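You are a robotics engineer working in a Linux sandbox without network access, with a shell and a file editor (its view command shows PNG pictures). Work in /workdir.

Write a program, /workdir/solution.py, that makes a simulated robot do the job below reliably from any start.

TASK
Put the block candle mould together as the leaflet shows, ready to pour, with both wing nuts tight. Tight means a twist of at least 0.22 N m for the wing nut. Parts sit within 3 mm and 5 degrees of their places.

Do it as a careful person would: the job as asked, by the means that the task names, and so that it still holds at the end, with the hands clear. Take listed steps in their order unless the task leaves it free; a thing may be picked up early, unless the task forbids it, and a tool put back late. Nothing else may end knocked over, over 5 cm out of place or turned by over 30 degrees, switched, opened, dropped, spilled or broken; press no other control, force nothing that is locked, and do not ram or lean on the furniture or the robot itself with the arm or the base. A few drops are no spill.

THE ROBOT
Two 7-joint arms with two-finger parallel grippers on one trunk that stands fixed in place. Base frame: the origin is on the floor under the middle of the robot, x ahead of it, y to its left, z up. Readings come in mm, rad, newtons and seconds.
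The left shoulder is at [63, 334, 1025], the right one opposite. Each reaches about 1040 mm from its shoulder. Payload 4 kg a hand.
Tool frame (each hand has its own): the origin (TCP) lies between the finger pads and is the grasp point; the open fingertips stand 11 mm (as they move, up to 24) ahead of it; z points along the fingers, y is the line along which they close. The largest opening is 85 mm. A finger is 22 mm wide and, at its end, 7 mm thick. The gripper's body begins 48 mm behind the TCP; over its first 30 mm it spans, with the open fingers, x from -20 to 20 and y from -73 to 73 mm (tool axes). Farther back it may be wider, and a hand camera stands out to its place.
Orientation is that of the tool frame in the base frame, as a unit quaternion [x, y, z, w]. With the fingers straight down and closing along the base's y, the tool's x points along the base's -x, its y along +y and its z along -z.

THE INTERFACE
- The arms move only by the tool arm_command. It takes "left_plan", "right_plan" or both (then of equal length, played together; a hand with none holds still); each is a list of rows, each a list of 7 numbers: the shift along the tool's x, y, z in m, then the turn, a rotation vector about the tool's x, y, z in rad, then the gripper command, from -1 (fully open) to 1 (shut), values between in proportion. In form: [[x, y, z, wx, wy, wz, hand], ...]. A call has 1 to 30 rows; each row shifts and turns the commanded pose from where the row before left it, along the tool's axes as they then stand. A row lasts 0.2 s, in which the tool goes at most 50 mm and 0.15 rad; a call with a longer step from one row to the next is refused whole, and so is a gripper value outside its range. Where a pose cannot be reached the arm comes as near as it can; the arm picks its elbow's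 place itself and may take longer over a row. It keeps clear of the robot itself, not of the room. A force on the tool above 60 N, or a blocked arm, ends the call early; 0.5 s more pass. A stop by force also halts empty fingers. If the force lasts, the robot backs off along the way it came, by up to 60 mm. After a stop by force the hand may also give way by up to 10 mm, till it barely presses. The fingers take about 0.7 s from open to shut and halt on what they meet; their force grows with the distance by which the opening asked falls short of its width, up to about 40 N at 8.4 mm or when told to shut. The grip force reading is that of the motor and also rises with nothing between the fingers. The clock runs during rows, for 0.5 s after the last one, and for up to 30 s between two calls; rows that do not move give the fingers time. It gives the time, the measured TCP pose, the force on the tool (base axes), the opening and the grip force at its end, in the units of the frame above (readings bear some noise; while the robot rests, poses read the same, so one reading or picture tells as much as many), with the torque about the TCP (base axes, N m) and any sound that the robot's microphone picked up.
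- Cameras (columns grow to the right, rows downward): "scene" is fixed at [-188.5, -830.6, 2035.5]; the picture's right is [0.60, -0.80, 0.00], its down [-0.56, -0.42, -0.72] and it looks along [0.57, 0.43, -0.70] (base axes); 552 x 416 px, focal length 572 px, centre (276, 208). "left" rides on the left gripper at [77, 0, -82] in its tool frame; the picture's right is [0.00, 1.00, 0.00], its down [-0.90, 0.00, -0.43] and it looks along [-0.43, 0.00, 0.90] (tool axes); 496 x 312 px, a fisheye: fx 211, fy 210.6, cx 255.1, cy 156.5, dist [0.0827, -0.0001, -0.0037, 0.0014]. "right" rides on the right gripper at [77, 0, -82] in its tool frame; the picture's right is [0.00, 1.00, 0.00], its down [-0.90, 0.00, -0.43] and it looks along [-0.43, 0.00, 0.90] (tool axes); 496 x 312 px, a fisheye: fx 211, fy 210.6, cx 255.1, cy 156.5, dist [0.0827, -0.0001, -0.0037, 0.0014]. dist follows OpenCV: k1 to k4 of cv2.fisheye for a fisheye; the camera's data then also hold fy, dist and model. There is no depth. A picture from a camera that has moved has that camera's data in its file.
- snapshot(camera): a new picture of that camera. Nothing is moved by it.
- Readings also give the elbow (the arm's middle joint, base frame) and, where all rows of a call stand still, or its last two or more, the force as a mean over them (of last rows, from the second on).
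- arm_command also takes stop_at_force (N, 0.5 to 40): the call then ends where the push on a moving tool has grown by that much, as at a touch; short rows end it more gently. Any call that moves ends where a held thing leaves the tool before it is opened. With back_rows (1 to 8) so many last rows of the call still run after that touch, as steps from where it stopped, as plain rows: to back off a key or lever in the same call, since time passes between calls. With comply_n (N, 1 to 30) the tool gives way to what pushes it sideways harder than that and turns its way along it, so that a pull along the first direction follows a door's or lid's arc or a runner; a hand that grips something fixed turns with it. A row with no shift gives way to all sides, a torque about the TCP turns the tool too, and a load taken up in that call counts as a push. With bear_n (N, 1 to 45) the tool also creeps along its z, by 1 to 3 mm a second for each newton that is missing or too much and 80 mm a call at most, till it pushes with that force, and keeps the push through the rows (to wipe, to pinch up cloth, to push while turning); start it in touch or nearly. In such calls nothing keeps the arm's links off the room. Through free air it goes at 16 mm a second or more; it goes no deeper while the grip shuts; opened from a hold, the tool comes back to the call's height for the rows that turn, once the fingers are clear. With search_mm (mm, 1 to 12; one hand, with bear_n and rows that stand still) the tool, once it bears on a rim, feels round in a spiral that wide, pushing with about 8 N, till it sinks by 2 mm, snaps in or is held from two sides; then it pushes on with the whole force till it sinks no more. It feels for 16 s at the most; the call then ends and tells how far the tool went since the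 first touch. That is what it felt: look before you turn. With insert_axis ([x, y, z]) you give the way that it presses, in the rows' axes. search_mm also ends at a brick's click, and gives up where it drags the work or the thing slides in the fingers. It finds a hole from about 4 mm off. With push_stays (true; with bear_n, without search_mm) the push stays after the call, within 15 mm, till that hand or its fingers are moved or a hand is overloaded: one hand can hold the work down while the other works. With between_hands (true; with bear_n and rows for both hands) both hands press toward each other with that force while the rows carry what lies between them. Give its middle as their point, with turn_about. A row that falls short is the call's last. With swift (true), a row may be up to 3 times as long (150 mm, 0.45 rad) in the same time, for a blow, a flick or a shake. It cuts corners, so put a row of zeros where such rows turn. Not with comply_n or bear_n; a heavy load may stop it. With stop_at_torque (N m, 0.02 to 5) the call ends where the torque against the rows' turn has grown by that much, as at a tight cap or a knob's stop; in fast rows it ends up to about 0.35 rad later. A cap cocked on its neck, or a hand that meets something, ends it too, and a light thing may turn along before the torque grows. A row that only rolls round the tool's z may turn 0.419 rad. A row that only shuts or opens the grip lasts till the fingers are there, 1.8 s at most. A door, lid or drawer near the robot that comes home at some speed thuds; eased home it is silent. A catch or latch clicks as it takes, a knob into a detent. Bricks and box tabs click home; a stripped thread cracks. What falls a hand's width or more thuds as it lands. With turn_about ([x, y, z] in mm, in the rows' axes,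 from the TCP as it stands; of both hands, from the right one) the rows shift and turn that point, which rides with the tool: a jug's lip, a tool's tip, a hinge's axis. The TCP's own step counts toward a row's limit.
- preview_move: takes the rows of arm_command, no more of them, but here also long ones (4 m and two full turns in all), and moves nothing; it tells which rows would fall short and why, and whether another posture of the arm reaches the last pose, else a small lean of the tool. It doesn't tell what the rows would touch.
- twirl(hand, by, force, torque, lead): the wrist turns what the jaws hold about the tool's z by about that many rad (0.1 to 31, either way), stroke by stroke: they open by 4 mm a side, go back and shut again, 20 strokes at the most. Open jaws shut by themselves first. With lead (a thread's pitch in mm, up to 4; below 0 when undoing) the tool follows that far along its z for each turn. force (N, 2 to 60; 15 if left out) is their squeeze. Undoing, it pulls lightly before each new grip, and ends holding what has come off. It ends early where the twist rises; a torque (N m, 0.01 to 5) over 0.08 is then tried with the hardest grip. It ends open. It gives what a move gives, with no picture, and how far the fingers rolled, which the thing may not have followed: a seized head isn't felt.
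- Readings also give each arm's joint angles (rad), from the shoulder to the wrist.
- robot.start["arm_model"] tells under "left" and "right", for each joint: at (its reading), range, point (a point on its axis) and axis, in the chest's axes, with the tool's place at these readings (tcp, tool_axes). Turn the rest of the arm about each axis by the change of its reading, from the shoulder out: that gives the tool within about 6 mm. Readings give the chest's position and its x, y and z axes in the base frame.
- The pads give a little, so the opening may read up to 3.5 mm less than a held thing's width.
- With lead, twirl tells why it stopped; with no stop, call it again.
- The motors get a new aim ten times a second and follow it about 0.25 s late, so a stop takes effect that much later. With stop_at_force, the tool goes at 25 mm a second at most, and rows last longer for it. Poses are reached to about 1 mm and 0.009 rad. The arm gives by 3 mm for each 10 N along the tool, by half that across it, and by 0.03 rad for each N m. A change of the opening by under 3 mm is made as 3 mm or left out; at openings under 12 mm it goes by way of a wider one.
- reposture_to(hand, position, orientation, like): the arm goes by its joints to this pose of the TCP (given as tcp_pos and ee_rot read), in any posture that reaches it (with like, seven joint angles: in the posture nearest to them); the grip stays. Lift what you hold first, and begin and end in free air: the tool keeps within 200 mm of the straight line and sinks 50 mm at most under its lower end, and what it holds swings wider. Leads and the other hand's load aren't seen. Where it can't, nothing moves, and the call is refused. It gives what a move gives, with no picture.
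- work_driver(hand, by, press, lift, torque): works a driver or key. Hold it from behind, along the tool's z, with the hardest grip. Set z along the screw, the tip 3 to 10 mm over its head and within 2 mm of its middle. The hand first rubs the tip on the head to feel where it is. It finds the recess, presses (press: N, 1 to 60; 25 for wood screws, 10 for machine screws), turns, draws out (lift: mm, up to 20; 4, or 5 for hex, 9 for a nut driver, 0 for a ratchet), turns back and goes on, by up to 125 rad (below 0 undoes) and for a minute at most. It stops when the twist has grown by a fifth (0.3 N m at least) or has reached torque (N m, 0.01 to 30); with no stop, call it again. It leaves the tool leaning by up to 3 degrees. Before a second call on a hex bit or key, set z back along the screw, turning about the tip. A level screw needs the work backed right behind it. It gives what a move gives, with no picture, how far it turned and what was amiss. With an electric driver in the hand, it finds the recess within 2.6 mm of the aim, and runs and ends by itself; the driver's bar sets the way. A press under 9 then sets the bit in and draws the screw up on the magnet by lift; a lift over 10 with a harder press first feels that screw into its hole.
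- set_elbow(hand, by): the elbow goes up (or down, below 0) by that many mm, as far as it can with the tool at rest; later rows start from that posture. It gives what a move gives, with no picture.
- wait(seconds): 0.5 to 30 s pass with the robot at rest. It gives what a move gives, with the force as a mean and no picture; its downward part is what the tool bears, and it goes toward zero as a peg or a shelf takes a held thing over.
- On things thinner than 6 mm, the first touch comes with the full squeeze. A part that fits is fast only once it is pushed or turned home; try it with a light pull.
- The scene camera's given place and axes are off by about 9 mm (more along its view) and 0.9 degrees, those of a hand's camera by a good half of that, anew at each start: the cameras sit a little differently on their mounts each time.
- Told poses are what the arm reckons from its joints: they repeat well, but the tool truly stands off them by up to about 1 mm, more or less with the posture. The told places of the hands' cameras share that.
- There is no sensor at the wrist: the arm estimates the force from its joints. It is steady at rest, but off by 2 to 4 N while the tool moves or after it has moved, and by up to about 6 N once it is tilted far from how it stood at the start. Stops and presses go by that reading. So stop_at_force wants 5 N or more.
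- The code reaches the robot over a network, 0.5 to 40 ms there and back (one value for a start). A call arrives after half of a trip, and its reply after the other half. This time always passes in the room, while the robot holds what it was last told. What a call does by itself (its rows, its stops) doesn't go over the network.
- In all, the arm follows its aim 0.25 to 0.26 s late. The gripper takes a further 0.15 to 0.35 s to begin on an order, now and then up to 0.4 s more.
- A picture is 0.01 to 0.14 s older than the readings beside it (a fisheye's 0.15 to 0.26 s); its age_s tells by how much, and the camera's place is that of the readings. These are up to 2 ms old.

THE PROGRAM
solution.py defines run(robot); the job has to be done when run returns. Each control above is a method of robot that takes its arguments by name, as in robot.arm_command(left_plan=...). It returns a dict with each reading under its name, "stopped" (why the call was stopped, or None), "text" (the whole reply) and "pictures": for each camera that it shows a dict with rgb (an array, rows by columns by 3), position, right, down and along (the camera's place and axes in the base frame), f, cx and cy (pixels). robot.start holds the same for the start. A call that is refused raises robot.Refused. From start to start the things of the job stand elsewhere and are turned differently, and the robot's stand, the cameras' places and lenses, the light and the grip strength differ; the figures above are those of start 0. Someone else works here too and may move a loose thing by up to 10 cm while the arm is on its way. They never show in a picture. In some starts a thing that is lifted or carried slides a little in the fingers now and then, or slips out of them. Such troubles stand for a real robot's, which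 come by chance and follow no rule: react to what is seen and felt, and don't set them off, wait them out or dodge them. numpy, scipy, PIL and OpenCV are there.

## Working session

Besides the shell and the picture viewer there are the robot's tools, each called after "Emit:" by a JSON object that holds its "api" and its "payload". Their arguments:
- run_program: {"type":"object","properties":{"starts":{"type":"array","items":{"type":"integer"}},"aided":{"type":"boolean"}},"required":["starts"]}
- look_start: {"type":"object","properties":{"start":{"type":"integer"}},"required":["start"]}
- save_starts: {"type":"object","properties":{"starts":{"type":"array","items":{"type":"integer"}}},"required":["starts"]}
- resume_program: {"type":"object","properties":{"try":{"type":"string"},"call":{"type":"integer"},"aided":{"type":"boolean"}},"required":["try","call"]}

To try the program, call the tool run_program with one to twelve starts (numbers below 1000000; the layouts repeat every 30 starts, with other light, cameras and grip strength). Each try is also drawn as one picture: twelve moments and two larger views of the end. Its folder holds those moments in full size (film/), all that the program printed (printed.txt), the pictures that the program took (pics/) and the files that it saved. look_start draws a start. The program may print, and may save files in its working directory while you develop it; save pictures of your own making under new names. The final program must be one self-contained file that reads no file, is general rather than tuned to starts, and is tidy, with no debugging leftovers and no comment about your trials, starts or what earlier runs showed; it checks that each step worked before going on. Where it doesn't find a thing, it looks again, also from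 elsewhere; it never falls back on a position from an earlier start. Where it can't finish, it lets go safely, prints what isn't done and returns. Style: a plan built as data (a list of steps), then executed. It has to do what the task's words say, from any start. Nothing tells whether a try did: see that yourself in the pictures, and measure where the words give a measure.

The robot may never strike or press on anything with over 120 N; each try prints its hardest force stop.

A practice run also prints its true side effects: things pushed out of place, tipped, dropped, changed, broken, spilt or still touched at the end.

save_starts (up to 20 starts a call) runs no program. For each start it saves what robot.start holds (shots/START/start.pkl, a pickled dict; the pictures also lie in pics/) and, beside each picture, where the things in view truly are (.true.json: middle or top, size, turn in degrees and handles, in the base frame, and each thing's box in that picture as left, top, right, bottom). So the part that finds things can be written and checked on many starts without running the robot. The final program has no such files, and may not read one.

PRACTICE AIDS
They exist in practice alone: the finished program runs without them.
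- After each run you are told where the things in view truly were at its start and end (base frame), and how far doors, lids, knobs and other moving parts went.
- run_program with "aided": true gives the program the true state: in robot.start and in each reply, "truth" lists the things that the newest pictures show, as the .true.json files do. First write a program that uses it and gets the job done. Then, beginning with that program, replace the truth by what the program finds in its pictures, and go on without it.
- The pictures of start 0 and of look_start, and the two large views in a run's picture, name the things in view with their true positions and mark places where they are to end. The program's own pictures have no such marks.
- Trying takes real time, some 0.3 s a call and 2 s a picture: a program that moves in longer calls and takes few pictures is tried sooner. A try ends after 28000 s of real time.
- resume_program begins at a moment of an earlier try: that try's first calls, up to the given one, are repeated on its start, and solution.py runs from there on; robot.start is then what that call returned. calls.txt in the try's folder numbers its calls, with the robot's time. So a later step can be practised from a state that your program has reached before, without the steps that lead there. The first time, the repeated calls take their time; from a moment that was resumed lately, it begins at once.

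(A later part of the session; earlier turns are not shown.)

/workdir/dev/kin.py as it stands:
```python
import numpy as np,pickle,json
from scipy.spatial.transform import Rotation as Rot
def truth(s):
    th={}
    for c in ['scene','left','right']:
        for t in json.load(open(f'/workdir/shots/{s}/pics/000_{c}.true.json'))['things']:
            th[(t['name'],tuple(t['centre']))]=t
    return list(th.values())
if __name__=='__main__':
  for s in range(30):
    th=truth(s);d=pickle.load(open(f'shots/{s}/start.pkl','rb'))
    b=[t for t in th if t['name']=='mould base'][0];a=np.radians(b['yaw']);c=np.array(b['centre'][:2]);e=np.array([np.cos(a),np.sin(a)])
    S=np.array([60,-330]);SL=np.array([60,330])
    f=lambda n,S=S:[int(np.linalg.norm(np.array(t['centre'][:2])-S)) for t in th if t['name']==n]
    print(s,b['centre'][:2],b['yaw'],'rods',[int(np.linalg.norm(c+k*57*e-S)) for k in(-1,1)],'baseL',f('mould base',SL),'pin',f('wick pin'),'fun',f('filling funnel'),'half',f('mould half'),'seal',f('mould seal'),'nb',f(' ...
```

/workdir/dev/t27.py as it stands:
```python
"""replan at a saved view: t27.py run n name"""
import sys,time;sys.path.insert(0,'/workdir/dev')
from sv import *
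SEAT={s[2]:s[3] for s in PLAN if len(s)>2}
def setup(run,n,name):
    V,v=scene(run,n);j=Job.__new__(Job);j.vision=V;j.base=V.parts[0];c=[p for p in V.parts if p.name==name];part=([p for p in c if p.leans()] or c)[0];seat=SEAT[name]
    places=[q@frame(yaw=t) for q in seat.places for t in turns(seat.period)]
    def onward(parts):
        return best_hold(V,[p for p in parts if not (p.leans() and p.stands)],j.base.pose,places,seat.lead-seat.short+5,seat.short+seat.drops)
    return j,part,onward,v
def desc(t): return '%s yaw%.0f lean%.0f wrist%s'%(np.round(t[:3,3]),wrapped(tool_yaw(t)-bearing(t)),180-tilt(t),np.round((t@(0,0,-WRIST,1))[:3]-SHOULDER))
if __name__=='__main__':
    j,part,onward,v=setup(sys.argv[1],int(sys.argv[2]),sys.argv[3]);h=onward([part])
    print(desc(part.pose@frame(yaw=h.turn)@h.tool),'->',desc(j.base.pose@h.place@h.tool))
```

```bash
cd /workdir && head -c 29000 src/f_job.py
```

```text
# --------------------------------------------------------------------------- job

WORKSPACE = (490, 870, -640, 310)
NUT_REACH = 634.0    # level distance from the shoulder up to which an upright hand can turn a nut
NUT_TORQUE = 0.45    # N m
SEATED = 4.0         # as the pictures show it, no corner of a seated part is farther than this from its place
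ATTEMPTS = 5
FEEL = np.array([(0, 0)] + [(radius * np.cos(angle), radius * np.sin(angle))
                            for radius, count in ((1, 6), (2, 10)) for angle in np.arange(count) * 2 * np.pi / count])


def around(point, radius=140):
    return point[0] - radius, point[0] + radius, point[1] - radius, point[1] + radius


class Job:
    """What is known of the parts, and the things that the right hand does with them."""

    def __init__(self, robot):
        self.arm, self.left_arm = Arm(robot, "right"), Arm(robot, "left")
        self.vision = Vision(kit())
        self.base = self.vision.parts[0]
        self.filled = []                       # places that are taken
        self.origin = None                     # where the held part came from

    # ---- moving

    def load(self):
        return next((part for part in self.vision.parts if part.held), None)

    def body(self):
        """Points on the hand and on what it holds, in the tool frame."""
        part = self.load()
        carried = [apply(part.pose, skin(part.shape.solids, 8))] if part else []
        return np.vstack([hand_points(self.arm.opening), *carried])

    def way_up(self, tool):
        tops = [apply(part.pose, part.shape.solids[:, 1])[:, 2].max() for part in self.vision.standing() if part.grips]
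        return ascent(tool, self.body(), max([CRUISE] + [top - TABLE + 15 for top in tops]))

    def rise(self):
        self.arm.move(*self.way_up(self.arm.tool)[1:])

    def travel(self, goal):
        """Go up, and across to the cruising height over a pose."""
        up, top = self.way_up(self.arm.tool), self.way_up(goal)[-1]
        self.arm.move(*up[1:], *(self.way_up(pose)[-1] for pose in crossing(up[-1], top)), stride=45, turn=8.5)
        if offset(self.arm.tool, top) > 5 or np.linalg.norm(difference(self.arm.tool, top)[3:]) > 3:
            self.arm.reposture(top)

    def descend(self, goal):
        """Come down to a pose, and tell whether the way was free."""
        way = [pose for pose in self.way_up(goal)[:0:-1] if pose[2, 3] < self.arm.tool[2, 3] + 1]
        return not self.arm.move(*way, goal, stride=12, stop_at_force=10)

    # ---- looking

    def view_at(self, point, yaw=0, back=40, height=245, lean=25):
        """A picture from some way back of a point, with the hand facing it in the direction yaw."""
        goal = frame(*point[:2], TABLE + height, yaw) @ frame(-back) @ pointing(0, lean)
        goal[0, 3] = min(goal[0, 3], 700)
        self.travel(goal)
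        return self.arm.look()

    def overview(self):
        return [self.view_at((600, y)) for y in (-510, -350, -190, -30, 130)]

    def side_views(self, point):
        return [self.view_at(point, bearing(frame(*point)) + yaw, 130, 165, 45) for yaw in (55, -55)]

    def sweeps(self, part):
        """Sets of views, each with the area that it shows, from near where a part was to all over the table."""
        if part.pose is not None:
            point = apply(part.pose, [part.shape.middle])[0]
            yield [self.view_at(point, bearing(part.pose) + yaw, back)
                   for yaw, back in ((-45, 120), (0, 60), (45, 120))], around(point, 170)
        yield self.overview(), WORKSPACE
        yield [self.view_at((640, y), height=215, lean=35) for y in range(200, -600, -130)], WORKSPACE

    def locate(self, part, views=()):
        """Find a part in some views; failing that, search for it in others, in whatever stance it is."""
        vision = self.vision
        if views and vision.find(part, views, WORKSPACE if part.pose is None else around(part.pose[:2, 3])):
            return
        self.arm.grip(OPEN)
        for views, area in self.sweeps(part):
            if (part.pose is None or not part.slides) and vision.find(part, views, area):
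                return
            if part.slides and self.inspect(part, Search(vision, part, views).leads(area)):
                return
        raise Trouble(f"the {part.name} can't be found")

    def inspect(self, part, spots):
        """Look closely at some spots till a part is surely found, else take the likeliest; False if none is likely."""
        found, best = None, LIKELY
        for spot in spots:
            views = [*self.side_views(spot), self.view_at(spot, height=190)]
            pose, match = Search(self.vision, part, views).best(around(spot, 45))
            if match > best:
                found, best = pose, match
            if best > SURE:
                break
        if found is not None:
            part.pose = found
        return found is not None

    def update(self, target, view):
        """Check a part and those round it in a view, and tell whether any of them has been moved."""
        vision, before = self.vision, {part: part.pose for part in self.vision.standing()}
        for part in before:
            near = part is not target and np.hypot(*(part.pose - target.pose)[:2, 3]) < 200
            if near and vision.in_sight(view, part, part.pose, part.shape.inside).mean() > 0.6:
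                if not vision.refined(part, [view], part.pose)[1]:
                    vision.find(part, [view], around(part.pose[:2, 3]))
        self.locate(target, [view])
        return any(part.shape.shift(part.pose, pose) > 7 for part, pose in before.items())

    def calibrate(self, wide):
        """Look at the base from all round to learn how the camera sits on the hand; tell whether that worked."""
        close = [self.view_at(self.base.pose[:2, 3], *where) for where in (
            (70, 10, 180, 15), (35, 30, 185, 40), (0, 0, 220, 25), (-35, 30, 185, 40), (-70, 10, 180, 15))]
        return self.vision.calibrate(self.base, close, wide)

    def survey(self):
        """Find the base, allowing for a camera that sits too far in or out, and then the other parts."""
        vision, base = self.vision, self.base
        for wide, area, depth in ((*sweep, depth) for sweep in self.sweeps(base) for depth in (0, -10, 10)):
            vision.mount, base.pose = CAMERA @ frame(z=depth), None
            if vision.find(base, wide, area) and self.calibrate(wide):
                break
        else:
            raise Trouble("the base can't be found")
        for part in vision.parts[1:]:
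            try:
                self.locate(part, wide)
            except Trouble:
                if part.grips:
                    raise

    def sight_load(self, view, slides):
        """Measure how the held part lies in the fingers, allowing for some ways to slide; tell whether it fits."""
        vision, part = self.vision, self.load()
        pads, down = frame(z=fingertip(self.arm.width) - 8), -view.tool[2, :3] * (1, 0, 1)
        options = []
        for slide in slides:
            moves = twist([(*sunk * down, roll, pitch, 0)
                           for sunk, roll, pitch in product(slide.sinkings, slide.rolls, slide.pitches)])
            pose = vision.sweep(part, [view], part.pose, pads @ moves @ np.linalg.inv(pads) @ part.pose)
            pose = vision.fit(part, [view], pose, slide.play, pivot=np.linalg.inv(part.pose) @ pads)
            options.append((slide.credit * vision.support(part, [view], pose), pose))
        pose = max(options, key=lambda option: option[0])[1]
        if vision.match(part, [view], pose) > CONFIRMED:
            part.pose = pose
            return True
        return False

    def sight_base(self, view):
        """Make the pose of the mould exact, and tell whether it was still in its place."""
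        vision, base = self.vision, self.base
        pose = vision.fit(base, [view], vision.sweep(base, [view], base.pose, base.pose @ NUDGES),
                          (1.5, 1.5, 0, 0, 0, 1), prior=base.pose)
        if vision.match(base, [view], pose) > CONFIRMED:
            base.pose = pose
            return True
        self.locate(base, [view])
        return False

    # ---- taking and leaving

    def take(self, hold):
        """Close the fingers on a part; False if things have moved, so that it has to be planned anew."""
        part, grip, arm = hold.part, hold.grip, self.arm
        part.pose = part.pose @ frame(yaw=hold.turn)
        arm.grip(OPEN)
        self.travel(part.pose @ hold.tool)
        if self.update(part, arm.look()):
            return False
        self.travel(part.pose @ hold.tool)
        arm.grip(grip.width + grip.spare)
        if self.descend(within_reach(raised(part.pose @ hold.tool, 28))):
            view = arm.look()
            pose = self.vision.fit(part, [view], part.pose, (2, 2, 0, 0, 0, 2), pivot=part.middle(part.pose))
            if self.vision.match(part, [view], pose) > CONFIRMED:
                part.pose, goal = pose, pose @ hold.tool
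                arm.settle(raised(goal, 20), tolerance=0.6)
                arm.move(goal, stride=4, stop_at_force=8)
                if offset(arm.tool, goal) < 2.5:
                    arm.grip(max(grip.width - grip.squeeze, 0))
                    if abs(arm.width - grip.width) < 3.5:
                        return True
                    arm.grip(grip.width + grip.spare)
        self.rise()
        self.locate(part)
        return False

    def lift(self, hold):
        part = hold.part
        self.origin = part.pose
        part.pose, part.held, self.arm.loaded = np.linalg.inv(self.arm.tool) @ part.pose, True, self.arm.width
        part.shape = part.gripped(hold.grip)

    def release(self, opening):
        part = self.load()
        part.pose, part.shape = self.arm.tool @ part.pose, part.free_shape
        part.held, self.arm.loaded = False, 0
        self.arm.grip(opening)
        return part

    def set_down(self, pose, opening):
        """Lower the held part to a pose till it touches, and let go of it there."""
        goal = pose @ np.linalg.inv(self.load().pose)
        self.travel(goal)
        if self.descend(raised(goal, 12)):
            self.arm.move(raised(goal, -2), stride=2, stop_at_force=6)
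        self.release(opening).pose = pose
        self.rise()

    def let_go(self):
        """Put back what is still held and take the hand up; return the part that was last in it, if any."""
        part, opening = self.load(), max(self.arm.opening, self.arm.width + 12)
        if part and self.arm.loaded:
            self.set_down(self.origin, opening)
        elif part:
            self.release(opening).pose[2, 3] = TABLE
        elif self.arm.opening < self.arm.width - 3:
            self.arm.grip(opening)
        self.rise()
        return part

    def stances(self, part):
        """Groups of ways to leave a part on the table, from upright to as it lies."""
        yaws = [frame(yaw=heading(self.base.pose) + yaw) for yaw in (0, 90, 180, 270)]
        if part.stands:
            yield yaws
        for tip in (20, 90)[not part.stands:]:
            if tilt(part.pose) > tip + 45:
                yield [yaw @ twist([0, 0, 0, sign * tip, 0, 0]) for yaw, sign in product(yaws, (1, -1))]
        if tilt(part.pose) > 45:
            top = np.degrees(np.arctan2(part.pose[1, 2], part.pose[0, 2]))
            for yaws in ((180, 210, 240), (120, 150, 270, 300), (60, 90, 330, 0)):
                yield [frame(yaw=yaw - top) @ part.pose for yaw in yaws]

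    def free_poses(self, part, stances, count=40):
        """Poses in some stances on the free part of the table, the handiest first."""
        points, poses = skin(part.shape.solids, 8), []
        spots = sorted(product(range(545, 700, 30), range(-150, 200, 30)),
                       key=lambda spot: np.hypot(spot[0] - 580, spot[1] - self.base.pose[1, 3] - 180))
        for spot, stance in product(spots, stances):
            placed = apply(stance, points)
            pose = frame(*spot - placed[:, :2].mean(0), TABLE - placed[:, 2].min()) @ stance
            if len(poses) < count and self.vision.room(apply(pose, points), but=part) >= 20:
                poses.append(pose)
        return poses

    def make_room(self, parts, onward):
        """Move a part that can't go to the mould as it is to a free spot, in a stance that is nearer to that."""
        for part in parts:
            for stances in self.stances(part):
                poses = [pose for pose in self.free_poses(part, stances)
                         if tilt(pose) > 1 or onward([replace(part, pose=pose)])]
                hold = best_hold(self.vision, [part], np.eye(4), poses)
                if hold:
                    if self.take(hold):
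                        self.lift(hold)
                        self.set_down(hold.place, hold.grip.width + hold.grip.spare)
                        self.locate(part)
                    return
        raise Trouble(f"there is no room to take the {parts[0].name}")

    # ---- fitting

    def aim(self, hold, seat):
        """Bring the held part over its place, correcting the way by what the camera shows; tell whether that worked."""
        part = hold.part

        def hover():
            return self.base.pose @ hold.place @ frame(*seat.aside, seat.lead + 10) @ np.linalg.inv(part.pose)

        self.travel(hover())
        view = self.arm.look()
        if not (self.sight_load(view, part.slides) and self.sight_base(view)):
            return False
        self.travel(hover())
        if not self.descend(hover()):
            return False
        for _ in range(4):
            view = self.arm.look()
            if not (self.sight_load(view, part.slides[:1]) and self.sight_base(view)):
                return False
            error = difference(self.arm.tool, hover())
            if np.linalg.norm(error[:3]) < 2 and np.linalg.norm(error[3:]) < 1.5:
                return True
            self.arm.settle(hover())
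        return False

    def touch_down(self, pose):
        """Lower the held part till it touches, as it should at some pose, and so learn how deep it hangs."""
        arm, part = self.arm, self.load()
        goal = pose @ np.linalg.inv(part.pose)
        arm.move(raised(goal, -4), stride=2, stop_at_force=6)
        sunk = (arm.tool - goal)[2, 3]
        part.pose = np.linalg.inv(arm.tool) @ raised(arm.tool, -sunk) @ part.pose
        if abs(sunk) > 4.5:
            raise Blocked("the part has to be taken anew")

    def lower(self, hold, seat, spots):
        """Lower the held part into its place, trying some spots round it if it is stopped short."""
        if seat.ledge:
            self.touch_down(self.base.pose @ hold.place @ frame(*seat.aside, seat.ledge))
        arm, place, grasp = self.arm, self.base.pose @ hold.place, np.linalg.inv(hold.part.pose)
        goal, height = place @ grasp, seat.lead + 2
        if any(seat.aside):
            arm.move(place @ frame(*seat.aside, height) @ grasp, stride=4)
        for spot in spots:
            shifted = frame(*spot * seat.feel) @ goal
            arm.settle(raised(shifted, height))
            way = [raised(shifted, height - 15), goal] if seat.swings and height > 40 else [shifted]
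            arm.move(*way[:-1], raised(way[-1], seat.short - 1.5), stride=2, stop_at_force=6)
            for wiggle in range(seat.wiggles + 1):
                if wiggle:
                    arm.wiggle()
                gap = (arm.tool - goal)[2, 3]
                if gap < seat.short + seat.snug:
                    return True
            height = gap + 3
            arm.move(raised(arm.tool, 3))
        return False

    def insert(self, hold, seat):
        """Put the held part in its place and let go of it; False if it doesn't go in and is still held."""
        for count in (1, 7, 7, 17):
            aimed = self.aim(hold, seat)
            try:
                done = aimed and self.lower(hold, seat, FEEL[:1 if seat.wiggles else count])
            except Slipped:
                done = True      # it is left on its way in; the check that follows tells whether it sits
            if done:
                self.release(hold.grip.width + hold.grip.slack)
                return True
        return False

    def bring(self, parts, places, seat):
        """Take one of the parts to one of the places and leave it there; return the hold by which that went."""
        def onward(parts):
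            ready = [part for part in parts if not (part.leans() and part.stands)]
            return best_hold(self.vision, ready, self.base.pose, places,
                             seat.lead - seat.short + 5, seat.short + seat.drops)

        for _ in range(3 * ATTEMPTS):
            with suppress(Slipped, Blocked):
                lost = self.let_go()
                if lost:
                    self.locate(lost)
                hold = onward(parts)
                if hold is None:
                    self.arm.grip(OPEN)
                    if not any([self.update(part, self.view_at(part.pose[:2, 3])) for part in parts]):
                        self.make_room(parts, onward)
                elif self.take(hold):
                    self.lift(hold)
                    if self.insert(hold, seat):
                        return hold
        raise Trouble(f"the {parts[0].name} can't be brought to its place")

    def gap(self, hold, seat):
        """Look at a part that has been left on the mould, and tell how far any of it is from its place."""
        vision, base, part = self.vision, self.base, hold.part
        part.pose = base.pose @ hold.place
        self.rise()
        self.arm.grip(OPEN)
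        views = self.side_views(part.pose[:2, 3])
        base.pose = vision.fit(base, views, base.pose, (1.5, 1.5, 0, 0, 0, 1))
        place = base.pose @ hold.place
        spins = range(-90, 90, 4) if seat.period < part.shape.period else [0]
        poses = place @ twist([(0, 0, z, 0, 0, spin) for z, spin in product(np.arange(0, 20, 0.5), spins)])
        pose = vision.sweep(part, views, place, poses)
        part.pose = vision.fit(part, views, pose, (1, 1, 1, 1, 1, 2), pivot=part.middle(pose))
        if seat.period == ROUND:
            place = place @ frame(yaw=heading(part.pose) - heading(place))
        return part.shape.shift(part.pose, place) if vision.match(part, views, part.pose) > CONFIRMED else np.inf

    def seated(self, hold, seat):
        """Take a part that has been left on the mould the rest of its way, and tell whether it then sits."""
        finished = seat.finish is None
        for _ in range(ATTEMPTS):
            with suppress(Slipped, Blocked):
                self.let_go()
                gap = self.gap(hold, seat)
                if finished or gap == np.inf:
                    return gap < SEATED
                finished = seat.finish(self, hold)
        return False

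    def put(self, name, seat):
        """Put a part of this name in a free place of its seat, and from then on treat it as a piece of the mould."""
        parts = [part for part in self.vision.parts if part.name == name]
        free = [place for place in seat.places if not any(np.allclose(place, taken) for taken in self.filled)]
        for _ in range(ATTEMPTS):
            hold = self.bring(parts, [place @ frame(yaw=turn) for place in free for turn in turns(seat.period)], seat)
            if self.seated(hold, seat):
                part, place = hold.part, hold.place
                self.filled.append(min(free, key=lambda option: np.abs(option - place).sum()))
                if seat.period == ROUND:
                    place = place @ frame(yaw=heading(part.pose) - heading(self.base.pose @ place))
                self.base.shape = self.base.shape.joined(part.shape, place, seat.landmark)
                self.vision.parts.remove(part)
                return
            self.locate(hold.part)
        raise Trouble(f"the {name} doesn't stay in its place")

    def press(self, goal, opening):
        """Push down with the fingertips till the tool is at a pose, and tell whether it got there."""
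        arm = self.arm
        arm.grip(opening)
        self.travel(goal)
        if self.descend(raised(goal, 18)):
            arm.settle(raised(goal, 18))
            for depth in (3, 4, 6, 8, 10, 12):
                if arm.move(raised(goal, -depth), stride=2, stop_at_force=40) or (arm.tool - goal)[2, 3] < 0:
                    break
        gap = (arm.tool - goal)[2, 3]
        arm.move(raised(arm.tool, 10), stride=3)
        self.rise()
        return -4 < gap < 1.8

    def press_seal(self, hold):
        """Push the seal home with a fingertip on each of two opposite corners, so that it stays level."""
        place, pusher = self.base.pose @ hold.place, Grip(64, 12, 13, (0,), (50, 130, 230, 310))
        best = min((Hold(hold.part, pusher, 0, pusher.tool(yaw, 0)) for yaw in pusher.yaws),
                   key=lambda option: awkwardness(place @ option.tool) + cramp(self.vision, option, place, 0, 0))
        return self.press(place @ best.tool, pusher.width)

    def press_half(self, hold):
        """Push a half home with shut fingers on the wall by which it was held."""
        return self.press(raised(self.base.pose @ hold.place @ hold.tool, hold.grip.top - hold.grip.low), 0)

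    def tighten(self, hold):
        """Run a nut down its stud by half turns of the upright hand, and tell whether it has got tight."""
        arm, nut, place = self.arm, hold.part, self.base.pose @ hold.place
        hub = frame(*place[:3, 3]) @ Grip(14, 2, 10, ()).tool(0, 0)
        last = bearing(hub) - 90
        yaw = last + 10 + (heading(nut.pose) - last - 10) % 180
        height, stops = np.clip((nut.pose - place)[2, 3], 0, 6), 0

        def at(yaw, height):
            return frame(*hub[:2, 3], hub[2, 3] + height) @ pointing(yaw, 0)

        arm.grip(44)
        self.travel(at(yaw, height))
        if not self.descend(at(yaw, height + 16)):
            return False
        arm.settle(at(yaw, height + 16))
        arm.move(at(yaw, height), stride=4, stop_at_force=8)
        for _ in range(24):
            arm.settle(at(yaw, height), tolerance=0.6)
            arm.grip(0)
            if abs(arm.width - 14) > 3:
                return False
            turn = yaw - last
            count = int(turn / (11 if height < 1.6 else 22)) + 1
            stopped = arm.play([[0, 0, turn / 360 / count, 0, 0, turn / count]] * count, stop_at_torque=NUT_TORQUE)
            reached = last + (tool_yaw(arm.tool) - last + 45) % 360 - 45
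            height, stops = max(height - (yaw - reached) / 360, 0), (stops + 1) * stopped
            arm.grip(44)
            if stops == 2:
                return True
            yaw = reached + 180 * (reached < last + 40)
            arm.play([[0, 0, 0, 0, 0, (reached - yaw) / 8]] * 8)
        return False

    def draw_near(self):
        """Slide the base nearer by a rod if that is too far away to turn a nut on."""
        base = self.base
        for _ in range(2 * ATTEMPTS):
            rods = {x: (base.pose @ (x, 0, 0, 1))[:2] - SHOULDER[:2] for x in (-ROD, ROD)}
            x, way = max(rods.items(), key=lambda rod: np.hypot(*rod[1]))
            excess = np.hypot(*way) - NUT_REACH
            if excess < 0:
                return
            options = [replace(hold, cost=hold.cost + cramp(self.vision, hold, base.pose, hold.grip.spare, 0))
                       for hold in holds(base) if hold.grip.at[0] == x and not hold.turn]
            hold = min(options, key=lambda option: option.cost, default=None)
            if hold is None or hold.cost == np.inf:
                break
            with suppress(Slipped, Blocked):
                if self.take(hold):
                    pull = frame(*-way * min(excess + 3, 25) / np.hypot(*way))
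                    self.arm.move(pull @ self.arm.tool, stride=3, stop_at_force=35)
            self.let_go()
            self.locate(base)
        raise Trouble("the base stands too far away")

    def get_ready(self):
        self.left_arm.unfold(330, 400)
        self.arm.unfold(450, -330)

    def withdraw(self):
        self.let_go()
        self.travel(frame(450, -330, TABLE + 300) @ pointing(0, 0))


# -------------------------------------------------------------------------- plan

SEAL = Seat((frame(z=16),), lead=17, short=17.5, finish=Job.press_seal, landmark=True)
HALF = Seat((frame(z=20), frame(z=20, yaw=180)), lead=12, period=360, aside=(8, 0), ledge=8.4, snug=6, feel=0.9,
            finish=Job.press_half)
WIDE_BAND = Seat((frame(z=48),), lead=34, snug=10, landmark=True)
NARROW_BAND = Seat((frame(z=82),), lead=28, snug=10, landmark=True)
BRIDGE = Seat((frame(z=110),), lead=23, period=360, snug=2.5, wiggles=4)
NUT = Seat((frame(-ROD, z=120), frame(ROD, z=120)), lead=13, period=ROUND, short=6, snug=5.5, feel=0.8,
           finish=Job.tighten)
PIN = Seat((frame(z=23),), lead=97, period=ROUND, aside=(0, 5), snug=8, drops=7, feel=1.5, swings=True)
FUNNEL = Seat((frame(POUR, z=106),), lead=14, period=ROUND, snug=10, feel=2)

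PLAN = [
    ("unfold the arms", Job.get_ready),
    ("find the parts", Job.survey),
    ("put the seal over the boss", Job.put, "seal", SEAL),
    ("stand the first half in the seal", Job.put, "half", HALF),
    ("stand the second half in the seal", Job.put, "half", HALF),
    ("slide the wide band on", Job.put, "wide band", WIDE_BAND),
    ("slide the narrow band on", Job.put, "narrow band", NARROW_BAND),
    ("have the studs within reach", Job.draw_near),
    ("lay the bridge on the studs", Job.put, "bridge", BRIDGE),
    ("screw the first wing nut tight", Job.put, "nut", NUT),
    ("screw the second wing nut tight", Job.put, "nut", NUT),
    ("push the wick pin in", Job.put, "pin", PIN),
    ("set the funnel in", Job.put, "funnel", FUNNEL),
]


def run(robot):
    job = Job(robot)
    for index, (_, action, *arguments) in enumerate(PLAN):
        try:
            action(job, *arguments)
        except (Trouble, robot.Refused) as trouble:
            print(f"Stopped, as {trouble}. Not done:", "; ".join(step[0] for step in PLAN[index:]))
            break
    else:
        print("The mould is ready to pour.")
    try:
        job.withdraw()
    except (Trouble, robot.Refused) as trouble:
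        print(f"The hand is not clear, as {trouble}.")
```

```bash
cd /workdir && tail -c +28500 src/f_job.py; cat dev/footer.py; cat dev/ed.py; cat sum.sh lg2.sh
```

```text
# ------------------------------------------------------------------ development only
import pickle, time, traceback, os
np.set_printoptions(suppress=True, precision=2, linewidth=250)
_L = open('log.txt', 'a'); _N = [0]; _J = [None]; _depth = [0]; _calls = [0]; _last = [{}]
def log(*a): print('  ' * _depth[0], *a, file=_L, flush=True)
def six(p): return np.r_[p[:3, 3], heading(p), tilt(p)]
def _wrap(cls, name, post=None):
    f = getattr(cls, name)
    def g(self, *a, **k):
        log(f'>{name}', *[x if isinstance(x, str) else x.name if isinstance(x, Part) else
            f'{x.part.name} w{x.grip.width} at{x.grip.at} lean{180 - tilt(x.tool):.0f} c{x.cost:.1f}' if isinstance(x, Hold) else '' for x in a], f'[call {_calls[0]} t{_last[0].get("clock")}]')
        _depth[0] += 1
        try:
            r = f(self, *a, **k)
            if post: post(self, r, *a)
            elif isinstance(r, (bool, np.bool_)): log('=', r)
            return r
        except Exception as e:
            log('!!', type(e).__name__, e); raise
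        finally: _depth[0] -= 1
    setattr(cls, name, g)
def true_near(name, pose):
    key = {'wide band': 'wide', 'narrow band': 'narrow'}.get(name, name)
    c = [t for t in _last[0].get('truth_', []) if key in t['name'] and 'yaw' in t]
    if not c: return ''
    t = min(c, key=lambda t: np.hypot(*(np.array(t['centre'][:2]) - (pose @ frame(14.25 * (name == 'half')))[:2, 3])))
    p = frame(*t['centre'][:2], t['foot_top_z'][0], t['yaw']) @ frame(-14.25 * (name == 'half'))
    return f'TRUE {six(p)[:4]} tilt {t["tilt"]}'
def _load(self, r, view, *a):
    p = self.load(); w = view.tool @ p.pose
    log('load', r, six(w), 'm%.2f' % self.vision.match(p, [view], p.pose), 'inhand', difference(np.eye(4), np.linalg.inv(p.pose))[:3], true_near(p.name, w))
_wrap(Job, 'sight_load', _load)
_wrap(Job, 'sight_base', lambda s, r, v: log('base', r, six(s.base.pose), 'm%.2f' % s.vision.match(s.base, [v], s.base.pose), true_near('base', s.base.pose)))
_wrap(Job, 'gap', lambda s, r, h, seat: log('gap %.1f' % r, difference(s.base.pose @ h.place, h.part.pose), six(h.part.pose), 'm%.2f' % _stat[0], true_near(h.part.name, h.part.pose)))
_stat = [0]; _mt = Vision.match
def _ma(self, *a):
    _stat[0] = _mt(self, *a); return _stat[0]
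Vision.match = _ma
_wrap(Job, 'locate', lambda s, r, p, *a: log('at', six(p.pose), true_near(p.name, p.pose)))
_wrap(Job, 'survey', lambda s, r: log('mount', difference(CAMERA, s.vision.mount)))
_wrap(Job, 'take', lambda s, r, h: log('=', r, six(h.part.pose), 'w', s.arm.width, true_near(h.part.name, h.part.pose)))
for _n in 'update set_down make_room aim lower insert put seated press press_seal press_half tighten draw_near withdraw'.split(): _wrap(Job, _n)
_lg = Job.let_go
def _letgo(self):
    if self.load(): log('>let_go', self.load().name, self.arm.loaded)
    return _lg(self)
Job.let_go = _letgo
_sf = Search.best
def _sfind(self, area):
    pose, m = _sf(self, area); p = self.part
    log('search', p.name, 'm%.2f' % m, np.round([(area[0] + area[1]) / 2, (area[2] + area[3]) / 2]), *([np.round(apply(pose, [p.shape.middle])[0], 1), 'tilt %.0f' % tilt(pose)] if m else []),
        [(t['centre'], t['tilt']) for t in _last[0].get('truth_', []) if p.name.split()[0] in t['name'] and 'yaw' in t])
    return pose, m
Search.best = _sfind
_td = Job.touch_down
def _touch(self, pose):
    a = self.load().pose
    try: _td(self, pose)
    finally:
        if self.load(): log('sunk %.1f' % (self.arm.tool @ (a - self.load().pose))[2, 3])
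Job.touch_down = _touch
_INJECT = []; _due = [None]; _lift = Job.lift; _rng = [None]
def _lifted(self, hold):
    _lift(self, hold); _due[0] = None
    if _rng[0] is None: _rng[0] = np.random.default_rng(int(abs(self.base.pose[0, 3]) * 1000))
    if hold.part.name in _INJECT:
        _INJECT.remove(hold.part.name); _due[0] = int(_rng[0].integers(4, 17))
Job.lift = _lifted
_wrap(Arm, 'reposture'); _wrap(Arm, 'wiggle', lambda s, r: log('z', s.tool[2, 3]))
_read, _play, _look, _match, _init = Arm.read, Arm.play, Arm.look, Vision.match, Job.__init__
def _rd(self, reply):
    _read(self, reply); t = _last[0].get('truth_', []); _last[0] = dict(reply, truth_=t)
Arm.read = _rd
def _pl(self, steps, **k):
    if _due[0] is not None and self.loaded:
        if len(steps) < _due[0] and not k: _due[0] -= len(steps)
        else:
            n, o, w, _due[0] = _due[0], self.opening, self.width, None
            if not k: _play(self, steps[:n])
            log('INJECT', _J[0].load().name, 'moved', np.round((self.tool @ _J[0].load().pose - _J[0].origin)[:3, 3]))
            self.loaded = 0
            for self.opening in (min(w + 12, 85), o):
                try: _play(self, [np.zeros(6)])
                except Slipped: pass
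            raise Slipped('injected')
    try: return _play(self, steps, **k)
    finally:
        d = _last[0]; sound = [l for l in d['text'].split('\n') if 'sound' in l or 'hear' in l]
        if k and (d['stopped'] or len(steps) < 0 or 'stop_at_torque' in k) or d['stopped'] or sound:
            log('play', k, np.round(self.tool[:3, 3], 1), 'yaw%.0f' % tool_yaw(self.tool), 'f', d['right_force'], 'T', self.torque, 'w', self.width, (d['stopped'] or '')[:40], sound, *(['SLIP', _J[0].load().name, 'moved', np.round((self.tool @ _J[0].load().pose - _J[0].origin)[:3, 3])] if _J[0] and _J[0].load() and 'left the' in (d['stopped'] or '') else []))
Arm.play = _pl
class _Robot:
    def __init__(s, r): s._r = r; s.start = r.start; s.Refused = r.Refused
    def __getattr__(s, n):
        def f(**k):
            _calls[0] += 1; d = getattr(s._r, n)(**k)
            if n == 'snapshot': _last[0]['truth_'] = d.get('truth') or []; s.pic = d
            return d
        return f
def _lk(self):
    v = _look(self); j = _J[0]; d = self.robot.pic; _N[0] += 1
    pickle.dump(dict(pic=d['pictures']['right'], p=v.tool[:3, 3], R=v.tool[:3, :3], w=self.width, truth=d.get('truth'),
                     mount=j.vision.mount, parts=[(p.name, p.pose, p.held, dict(edges=p.shape.edges, solids=p.shape.solids, tints=[t and t.__name__ for t in p.shape.tints])) for p in j.vision.parts]),
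                open(f'v{_N[0]:03d}.pkl', 'wb'))
    log(f'view {_N[0]} call {_calls[0]}', np.round(v.tool[:3, 3], 1), 'j', np.round(_last[0]['right_joint angles'], 1))
    return v
Arm.look = _lk
def _state(j):
    b = j.base.shape
    return dict(mount=j.vision.mount, parts=[(p.name, p.pose) for p in j.vision.parts], filled=j.filled, opening=j.arm.opening,
                shape=dict(edges=b.edges, solids=b.solids, inside=b.inside, outside=b.outside, contrast=b.contrast), paint=b.paint.__name__, tints=[t and t.__name__ for t in b.tints])
def _restore(j, d):
    K = kit(); parts = []
    for name, pose in d['parts']:
        p = [k for k in K if k.name == name][0]; K.remove(p); p.pose = None if pose is None else np.array(pose); parts.append(p)
    j.vision.parts = parts; j.base = parts[0]; j.vision.mount = np.array(d['mount'])
    j.filled = [np.array(v) for v in d['filled']]; j.arm.opening = d['opening']
    if 'shape' in d: j.base.shape = replace(j.base.shape, paint=globals()[d['paint']], tints=tuple(t and globals()[t] for t in d.get('tints', [None])), **{k: np.array(v) if k != 'contrast' else v for k, v in d['shape'].items()})
_RESUME = None; _EXP = None; _STOP = 99; _ONLY = None
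def _in(self, robot):
    _init(self, robot); _J[0] = self
    if _RESUME: _restore(self, _RESUME); _calls[0] = _RESUME['call']
Job.__init__ = _in
def _step(i, f):
    def g(job, *a):
        if _RESUME and i < _RESUME['step'] or i >= _STOP or _ONLY and i > 1 and i not in _ONLY: return
        pickle.dump(dict(_state(job), step=i, call=_calls[0]), open(f'state{i}.pkl', 'wb'))
        log(f'=== step {i} call {_calls[0]} t{_last[0].get("clock")}')
        if _EXP:
            _EXP(job); raise SystemExit
        try: f(job, *a)
        except Trouble as e:
            if not _ONLY or i < 2: raise
            print('FAILED', i, e); log('FAILED', i, e); job.let_go()
    return g
PLAN0 = PLAN
PLAN = [(s[0], _step(i, getattr(Job, s[1].__name__)), *[replace(a, finish=getattr(Job, a.finish.__name__)) if isinstance(a, Seat) and a.finish else a for a in s[2:]]) for i, s in enumerate(PLAN)]
def tru(job, *names):
    job.arm.look()
    for t in _last[0].get('truth_', []):
        if any(n in t['name'] for n in names) and 'yaw' in t: log('TRUE', t['name'], t['centre'], t['yaw'], 'tilt', t['tilt'], t['foot_top_z'])
    log('tool', np.round(job.arm.tool[:3, 3], 1), 'f', _last[0]['right_force'], 'w', job.arm.width)
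_run = run
def run(robot):
    try: _run(_Robot(robot))
    except SystemExit: pass
    except Exception: log(traceback.format_exc()); print(traceback.format_exc()[-600:])
"""tiny editor: edit(path); sub(a,b); between(a,b,new); edit(None) saves"""
path=None
def edit(p):
    global s,path
    if path: open(path,'w').write(s)
    path=p
    if p: s=open(p).read()
def sub(a,b):
    global s
    assert s.count(a)==1,(s.count(a),a);s=s.replace(a,b)
def between(a,b,new):
    global s
    i=s.index(a);j=s.index(b,i) if b else len(s);s=s[:i]+new+s[j:]
#!/bin/bash
# sum.sh RUN [lines]: the recovery events of each start
for d in /workdir/runs/$1*; do echo "--- ${d##*_}"; grep -h 'INJECT\|SLIP\|search \|make_room\|FAILED\|Blocked\|Traceback' $d/log.txt | uniq | sed 's/  */ /g; s/\[call.*//; s/play {.*SLIP/SLIP/; s/\[ /[/g; s/\.0//g; s/\. / /g; s/\.\]/]/g; s/ \[[-0-9]* [-0-9]*\] / /; s/, / /g; s/\[(\[/T[/g; s/)\]$//' | cut -c1-110 | head -${2:-14}; done
#!/bin/bash
# lg2.sh RUN STEP [skip] [lines]: compact log with view numbers folded
sed -n "/=== step ${2:-2} /,\$p" /workdir/runs/$1/log.txt | sed "s/  */ /g; s/ j \[.*//; s/\[ /[/g; s/\. / /g; s/\.\]/]/g; s/stopped in row//; s/(right hand): //; s/{'stop_at_force': /F/; s/{'stop_at_torque': /Q/; s/ \[\]\$//; s/ \[call [0-9]* t[0-9.]*\]//; s/the force//; s/ f \[[^]]*\] T [-0-9.]*//" | grep -v '>sight\|>update\|>insert\|^ base True\|^ play Q.*w 1[34].[0-9]$\|^ = \(True\|False\)$' | awk '/^ view/{v=v" v"$2; next}{print (v?v:"") $0; v=""}' | cut -c1-190 | tail -n +${3:-1} | head -${4:-80}
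```

```bash
cd /workdir && cat dev/t28.py && cat dev/t5.py && cat dev/t25.py
```

```text
"""kinematic recovery on random resting poses: t28.py name count [seed]"""
import sys,time;sys.path.insert(0,'/workdir/dev')
from t27 import *
from t5 import layout
from multiprocessing import Pool
def world(s,name,second=False):
    parts=layout(s);V=Vision(parts);base=parts[0]
    if parts[2].pose is None: return None
    if parts[1].pose is None: parts[1].pose=frame(724,70,900,-90)
    done=[];filled=[]
    for st in PLAN[2:]:
        if len(st)<3: continue
        n,seat=st[2:];c=[p for p in parts if p.name==n]
        free=[q for q in seat.places if not any(np.allclose(q,f) for f in filled)]
        if n==name and not (second and len(free)>1): break
        filled.append(free[0]);parts.remove(c[0]);base.shape=base.shape.joined(c[0].shape,free[0],False)
    if c[0].pose is None: return None
    if PLAN.index(st)>7:
        d=max(np.hypot(*((base.pose@frame(x))[:2,3]-SHOULDER[:2])) for x in (-ROD,ROD));base.pose=frame(min(631-d,0))@base.pose
    j=Job.__new__(Job);j.vision=V;j.base=base;places=[q@frame(yaw=t) for q in free for t in turns(seat.period)]
    return j,c[0],lambda parts:best_hold(V,[p for p in parts if not (p.leans() and p.stands)],base.pose,places,seat.lead-seat.short+5,seat.short+seat.drops)
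REST={'pin':[(88,0)],'funnel':[(66,0),(66,0),(180,0)],'half':[(0,90),(0,-90),(90,0),(-90,0),(180,0)],'nut':[(90,0),(75,0),(180,0),(0,50)],'seal':[(180,0)],'bridge':[(0,0),(90,0)]}
def settle(part,V,R,xy):
    pts=skin(part.shape.solids,6);P=apply(R,pts);rack=V.parts[2];q=apply(np.linalg.inv(rack.pose),[(*xy,900)])[0]
    return frame(*(xy-P[:,:2].mean(0)),900+8*(max(abs(q[:2]))<100)-P[:,2].min())@R
def recover(j,part,onward,out):
    class Done(Exception): pass
    def take(h):
        out.append('g%d %s -> %s tilt%.0f'%(list(part.grips).index(h.grip),desc(part.pose@frame(yaw=h.turn)@h.tool),desc(h.place@h.tool),tilt(h.place)))
        part.pose=h.place
        if 1<tilt(part.pose)<25: part.pose=straightened(part.pose,part.shape.middle);part.pose[2,3]=900
        return False
    j.take=take
    for k in range(5):
        if onward([part]): return k
        try: j.make_room([part],onward)
        except Trouble: return -1
    return -2
def one(k):
    name=sys.argv[1];rng=np.random.default_rng(k);w=None
    while w is None: w=world(rng.integers(30),name,k%2)
    j,part,onward=w;o=part.pose[:2,3].copy()
    while True:
        a,b=REST[name][rng.integers(len(REST[name]))];xy=o+rng.normal(0,60,2)-(30*(name=='pin'),0)
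        part.pose=settle(part,j.vision,frame(yaw=rng.uniform(0,360))@twist([0,0,0,a,b,0]),xy)
        P=apply(part.pose,skin(part.shape.solids,6))
        if j.vision.room(P,but=part)>0.3 and P[:,0].min()>495: break
    if part.shape.period==ROUND: part.pose=part.pose@frame(yaw=np.degrees(np.arctan2(part.pose[2,1],part.pose[2,0])))
    if part.reversible and tilt(part.pose)>91: part.pose=part.pose@frame(*part.shape.middle)@twist([0,0,0,180,0,0])@frame(*-part.shape.middle)
    up=wrapped(np.degrees(np.arctan2(part.pose[1,2],part.pose[0,2]))-bearing(part.pose));room=j.vision.room(P[P[:,2]>P[:,2].min()+2]+(0,0,6),but=part)
    H=list(holds(part));can=sum(cramp(j.vision,h,part.pose@frame(yaw=h.turn),h.grip.spare,part.lift)<np.inf for h in H);q=apply(np.linalg.inv(j.vision.parts[2].pose)@part.pose,[(0,0,105)])[0]
    t0=time.time();out=[];r=recover(j,part,onward,out)
    return r,'%d rest%s xy%s top%.0f room%.0f holds %d/%d rack%s %.0fs'%(k,(a,b),np.round(xy),up,room,can,len(H),np.round(q[:2]),time.time()-t0),out
if __name__=='__main__':
    n=int(sys.argv[2]);s=int(sys.argv[3]) if len(sys.argv)>3 else 0;R=Pool(2).map(one,range(s,s+n),1)
    print(sys.argv[1],dict(zip(*[x.tolist() for x in np.unique([r[0] for r in R],return_counts=True)])),'max time',max(int(r[1].split()[-1][:-1]) for r in R))
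    for r in R:
        if r[0]<0 or n==1: print(r[0],r[1],*(r[2] if n==1 else [len(r[2])]),sep='\n  ' if n==1 else ' ')
"""planner on the 30 layouts, from the truth"""
import sys,time;sys.path.insert(0,'/workdir/dev')
from off import *
from kin import truth
N={'base':'mould base','leaflet':'leaflet','rack':'fittings rack','seal':'mould seal','wide band':'wide clamp band','narrow band':'narrow clamp band','half':'mould half','bridge':'mould bridge','funnel':'filling funnel','nut':'wing nut','pin':'wick pin'}
def layout(s):
    T=list(truth(s));parts=kit()
    for p in parts:
        c=[t for t in T if t['name']==N[p.name]]
        if c: T.remove(c[0]);p.pose=tpose(c[0])
    return parts
if __name__=='__main__':
  for s in range(int(sys.argv[1]),30,int(sys.argv[2])):
    t0=time.time();parts=layout(s)
    V=Vision(parts);base=parts[0];filled=[];out=[]
    for st in PLAN[2:]:
        if len(st)<3:
            d=[np.hypot(*((base.pose@frame(x))[:2,3]-SHOULDER[:2])) for x in (-ROD,ROD)]
            if max(d)>634:
                x=(-ROD,ROD)[int(np.argmax(d))];hs=[h for h in holds(base) if h.grip.at[0]==x and h.turn==0]
                for h in hs: h.cost+=cramp(V,h,base.pose,h.grip.spare,0)
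                h=min(hs,key=lambda h:h.cost);out.append(f'DRAG{np.round(d)} {h.cost:.0f}');base.pose=frame(631-max(d))@base.pose
            continue
        n,seat=st[2:]
        c=[p for p in parts if p.name==n and p.pose is not None]
        if not c: out.append('-');continue
        free=[q for q in seat.places if not any(np.allclose(q,f) for f in filled)]
        pl=[q@frame(yaw=t) for q in free for t in turns(seat.period)]
        h=best_hold(V,c,base.pose,pl,seat.lead-seat.short+5,seat.short+seat.drops)
        if h is None: out.append(n.upper()+'!!');parts.remove(c[0]);filled.append(free[0]);base.shape=base.shape.joined(c[0].shape,free[0],False);continue
        out.append(f'{n[:3]} g{list(h.part.grips).index(h.grip)} l{180-tilt(h.tool):.0f} c{h.cost:.0f}')
        filled.append(min(free,key=lambda o:np.abs(o-h.place).sum()));parts.remove(h.part);base.shape=base.shape.joined(h.part.shape,h.place,False)
    print(s,'|'.join(out),round(time.time()-t0,1),flush=True)
"""replay searches: t25.py PATTERN [names] [-l]; only those whose spot is near a true lost part; -l: leads of the first sweep"""
import sys,time,re;sys.path.insert(0,'/workdir/dev')
from sv import *
from multiprocessing import Pool
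def lost(V,name):
    c=[p for p in V.parts if p.name==name];return ([p for p in c if p.pose is not None and (tilt(p.pose)>0.01 or p.level and abs(p.pose[2,3]-900)<1e-6)] or c)[0]
def truth_of(V,part,views):
    T=[t for v in views for t in v.truth if part.name.split()[0] in t['name'] and 'yaw' in t and not (part.name=='half' and t['tilt']==0 and abs(t['centre'][2]-965)<1)]
    others=[apply(p.pose,[p.shape.middle])[0] for p in V.parts if p is not part and p.name==part.name]
    return [t for t in T if all(np.linalg.norm(o-t['centre'])>12 for o in others) and not (part.name=='nut' and t['tilt']<2 and abs(t['centre'][2]-1031)<2)]
def one(job):
    run,name,n,spot,old=job;V,v=scene(run,n);views=[scene(run,n-2)[1],scene(run,n-1)[1],v];part=lost(V,name)
    T=truth_of(V,part,views)
    if not T: return
    t=T[0];t0=time.time();S=Search(V,part,views)
    if spot is None:
        L=S.leads(around(apply(part.pose,[part.shape.middle])[0],170))
        return '%s %d %s t%d %s'%(run,n,name,t['tilt'],t['centre'])+' leads '+str([int(np.hypot(*(p[:2]-t['centre'][:2]))) for p in L])
    d=np.hypot(*(spot-t['centre'][:2]))
    if d>60 and '-a' not in sys.argv: return
    pose,m=S.best(around(spot,45));o=''
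    if m:
        e=np.linalg.norm(apply(pose,[part.shape.middle])[0]-t['centre']);a=min(abs(tilt(pose)-t['tilt']),abs(180-tilt(pose)-t['tilt']) if part.reversible else 999)
        o='e%.1f/%.0f %s'%(e,a,'BAD' if e>4 or a>8 else '')
    return '%s %d %s t%d z%d d%.0f was %s now m%.2f %s %.0fs'%(run,n,name,t['tilt'],t['centre'][2],d,old,m,o,time.time()-t0)
jobs=[]
for f in sorted(glob.glob(f'runs/{sys.argv[1]}/log.txt')):
    L=open(f).read();run=f.split('/')[1]
    if '-l' in sys.argv: jobs+=[(run,m[1],int(m[2])+2,None,'') for m in re.finditer(r'>let_go (\D+?) 0\n\s*>locate.*\n\s*view (\d+)',L)]
    else: jobs+=[(run,m[2],int(m[1]),np.array([float(m[4]),float(m[5])]),m[3]) for m in re.finditer(r'view (\d+) .*\n\s*search (\D+?) m([\d.]+) \[ *(-?[\d.]+) +(-?[\d.]+)',L)]
if len(sys.argv)>2 and sys.argv[2][0]!='-': jobs=[j for j in jobs if j[1].split()[0] in sys.argv[2].split(',')]
if __name__=='__main__':
    cv2.setNumThreads(1)
    for r in Pool(2).imap(one,jobs):
        if r: print(r,flush=True)
```

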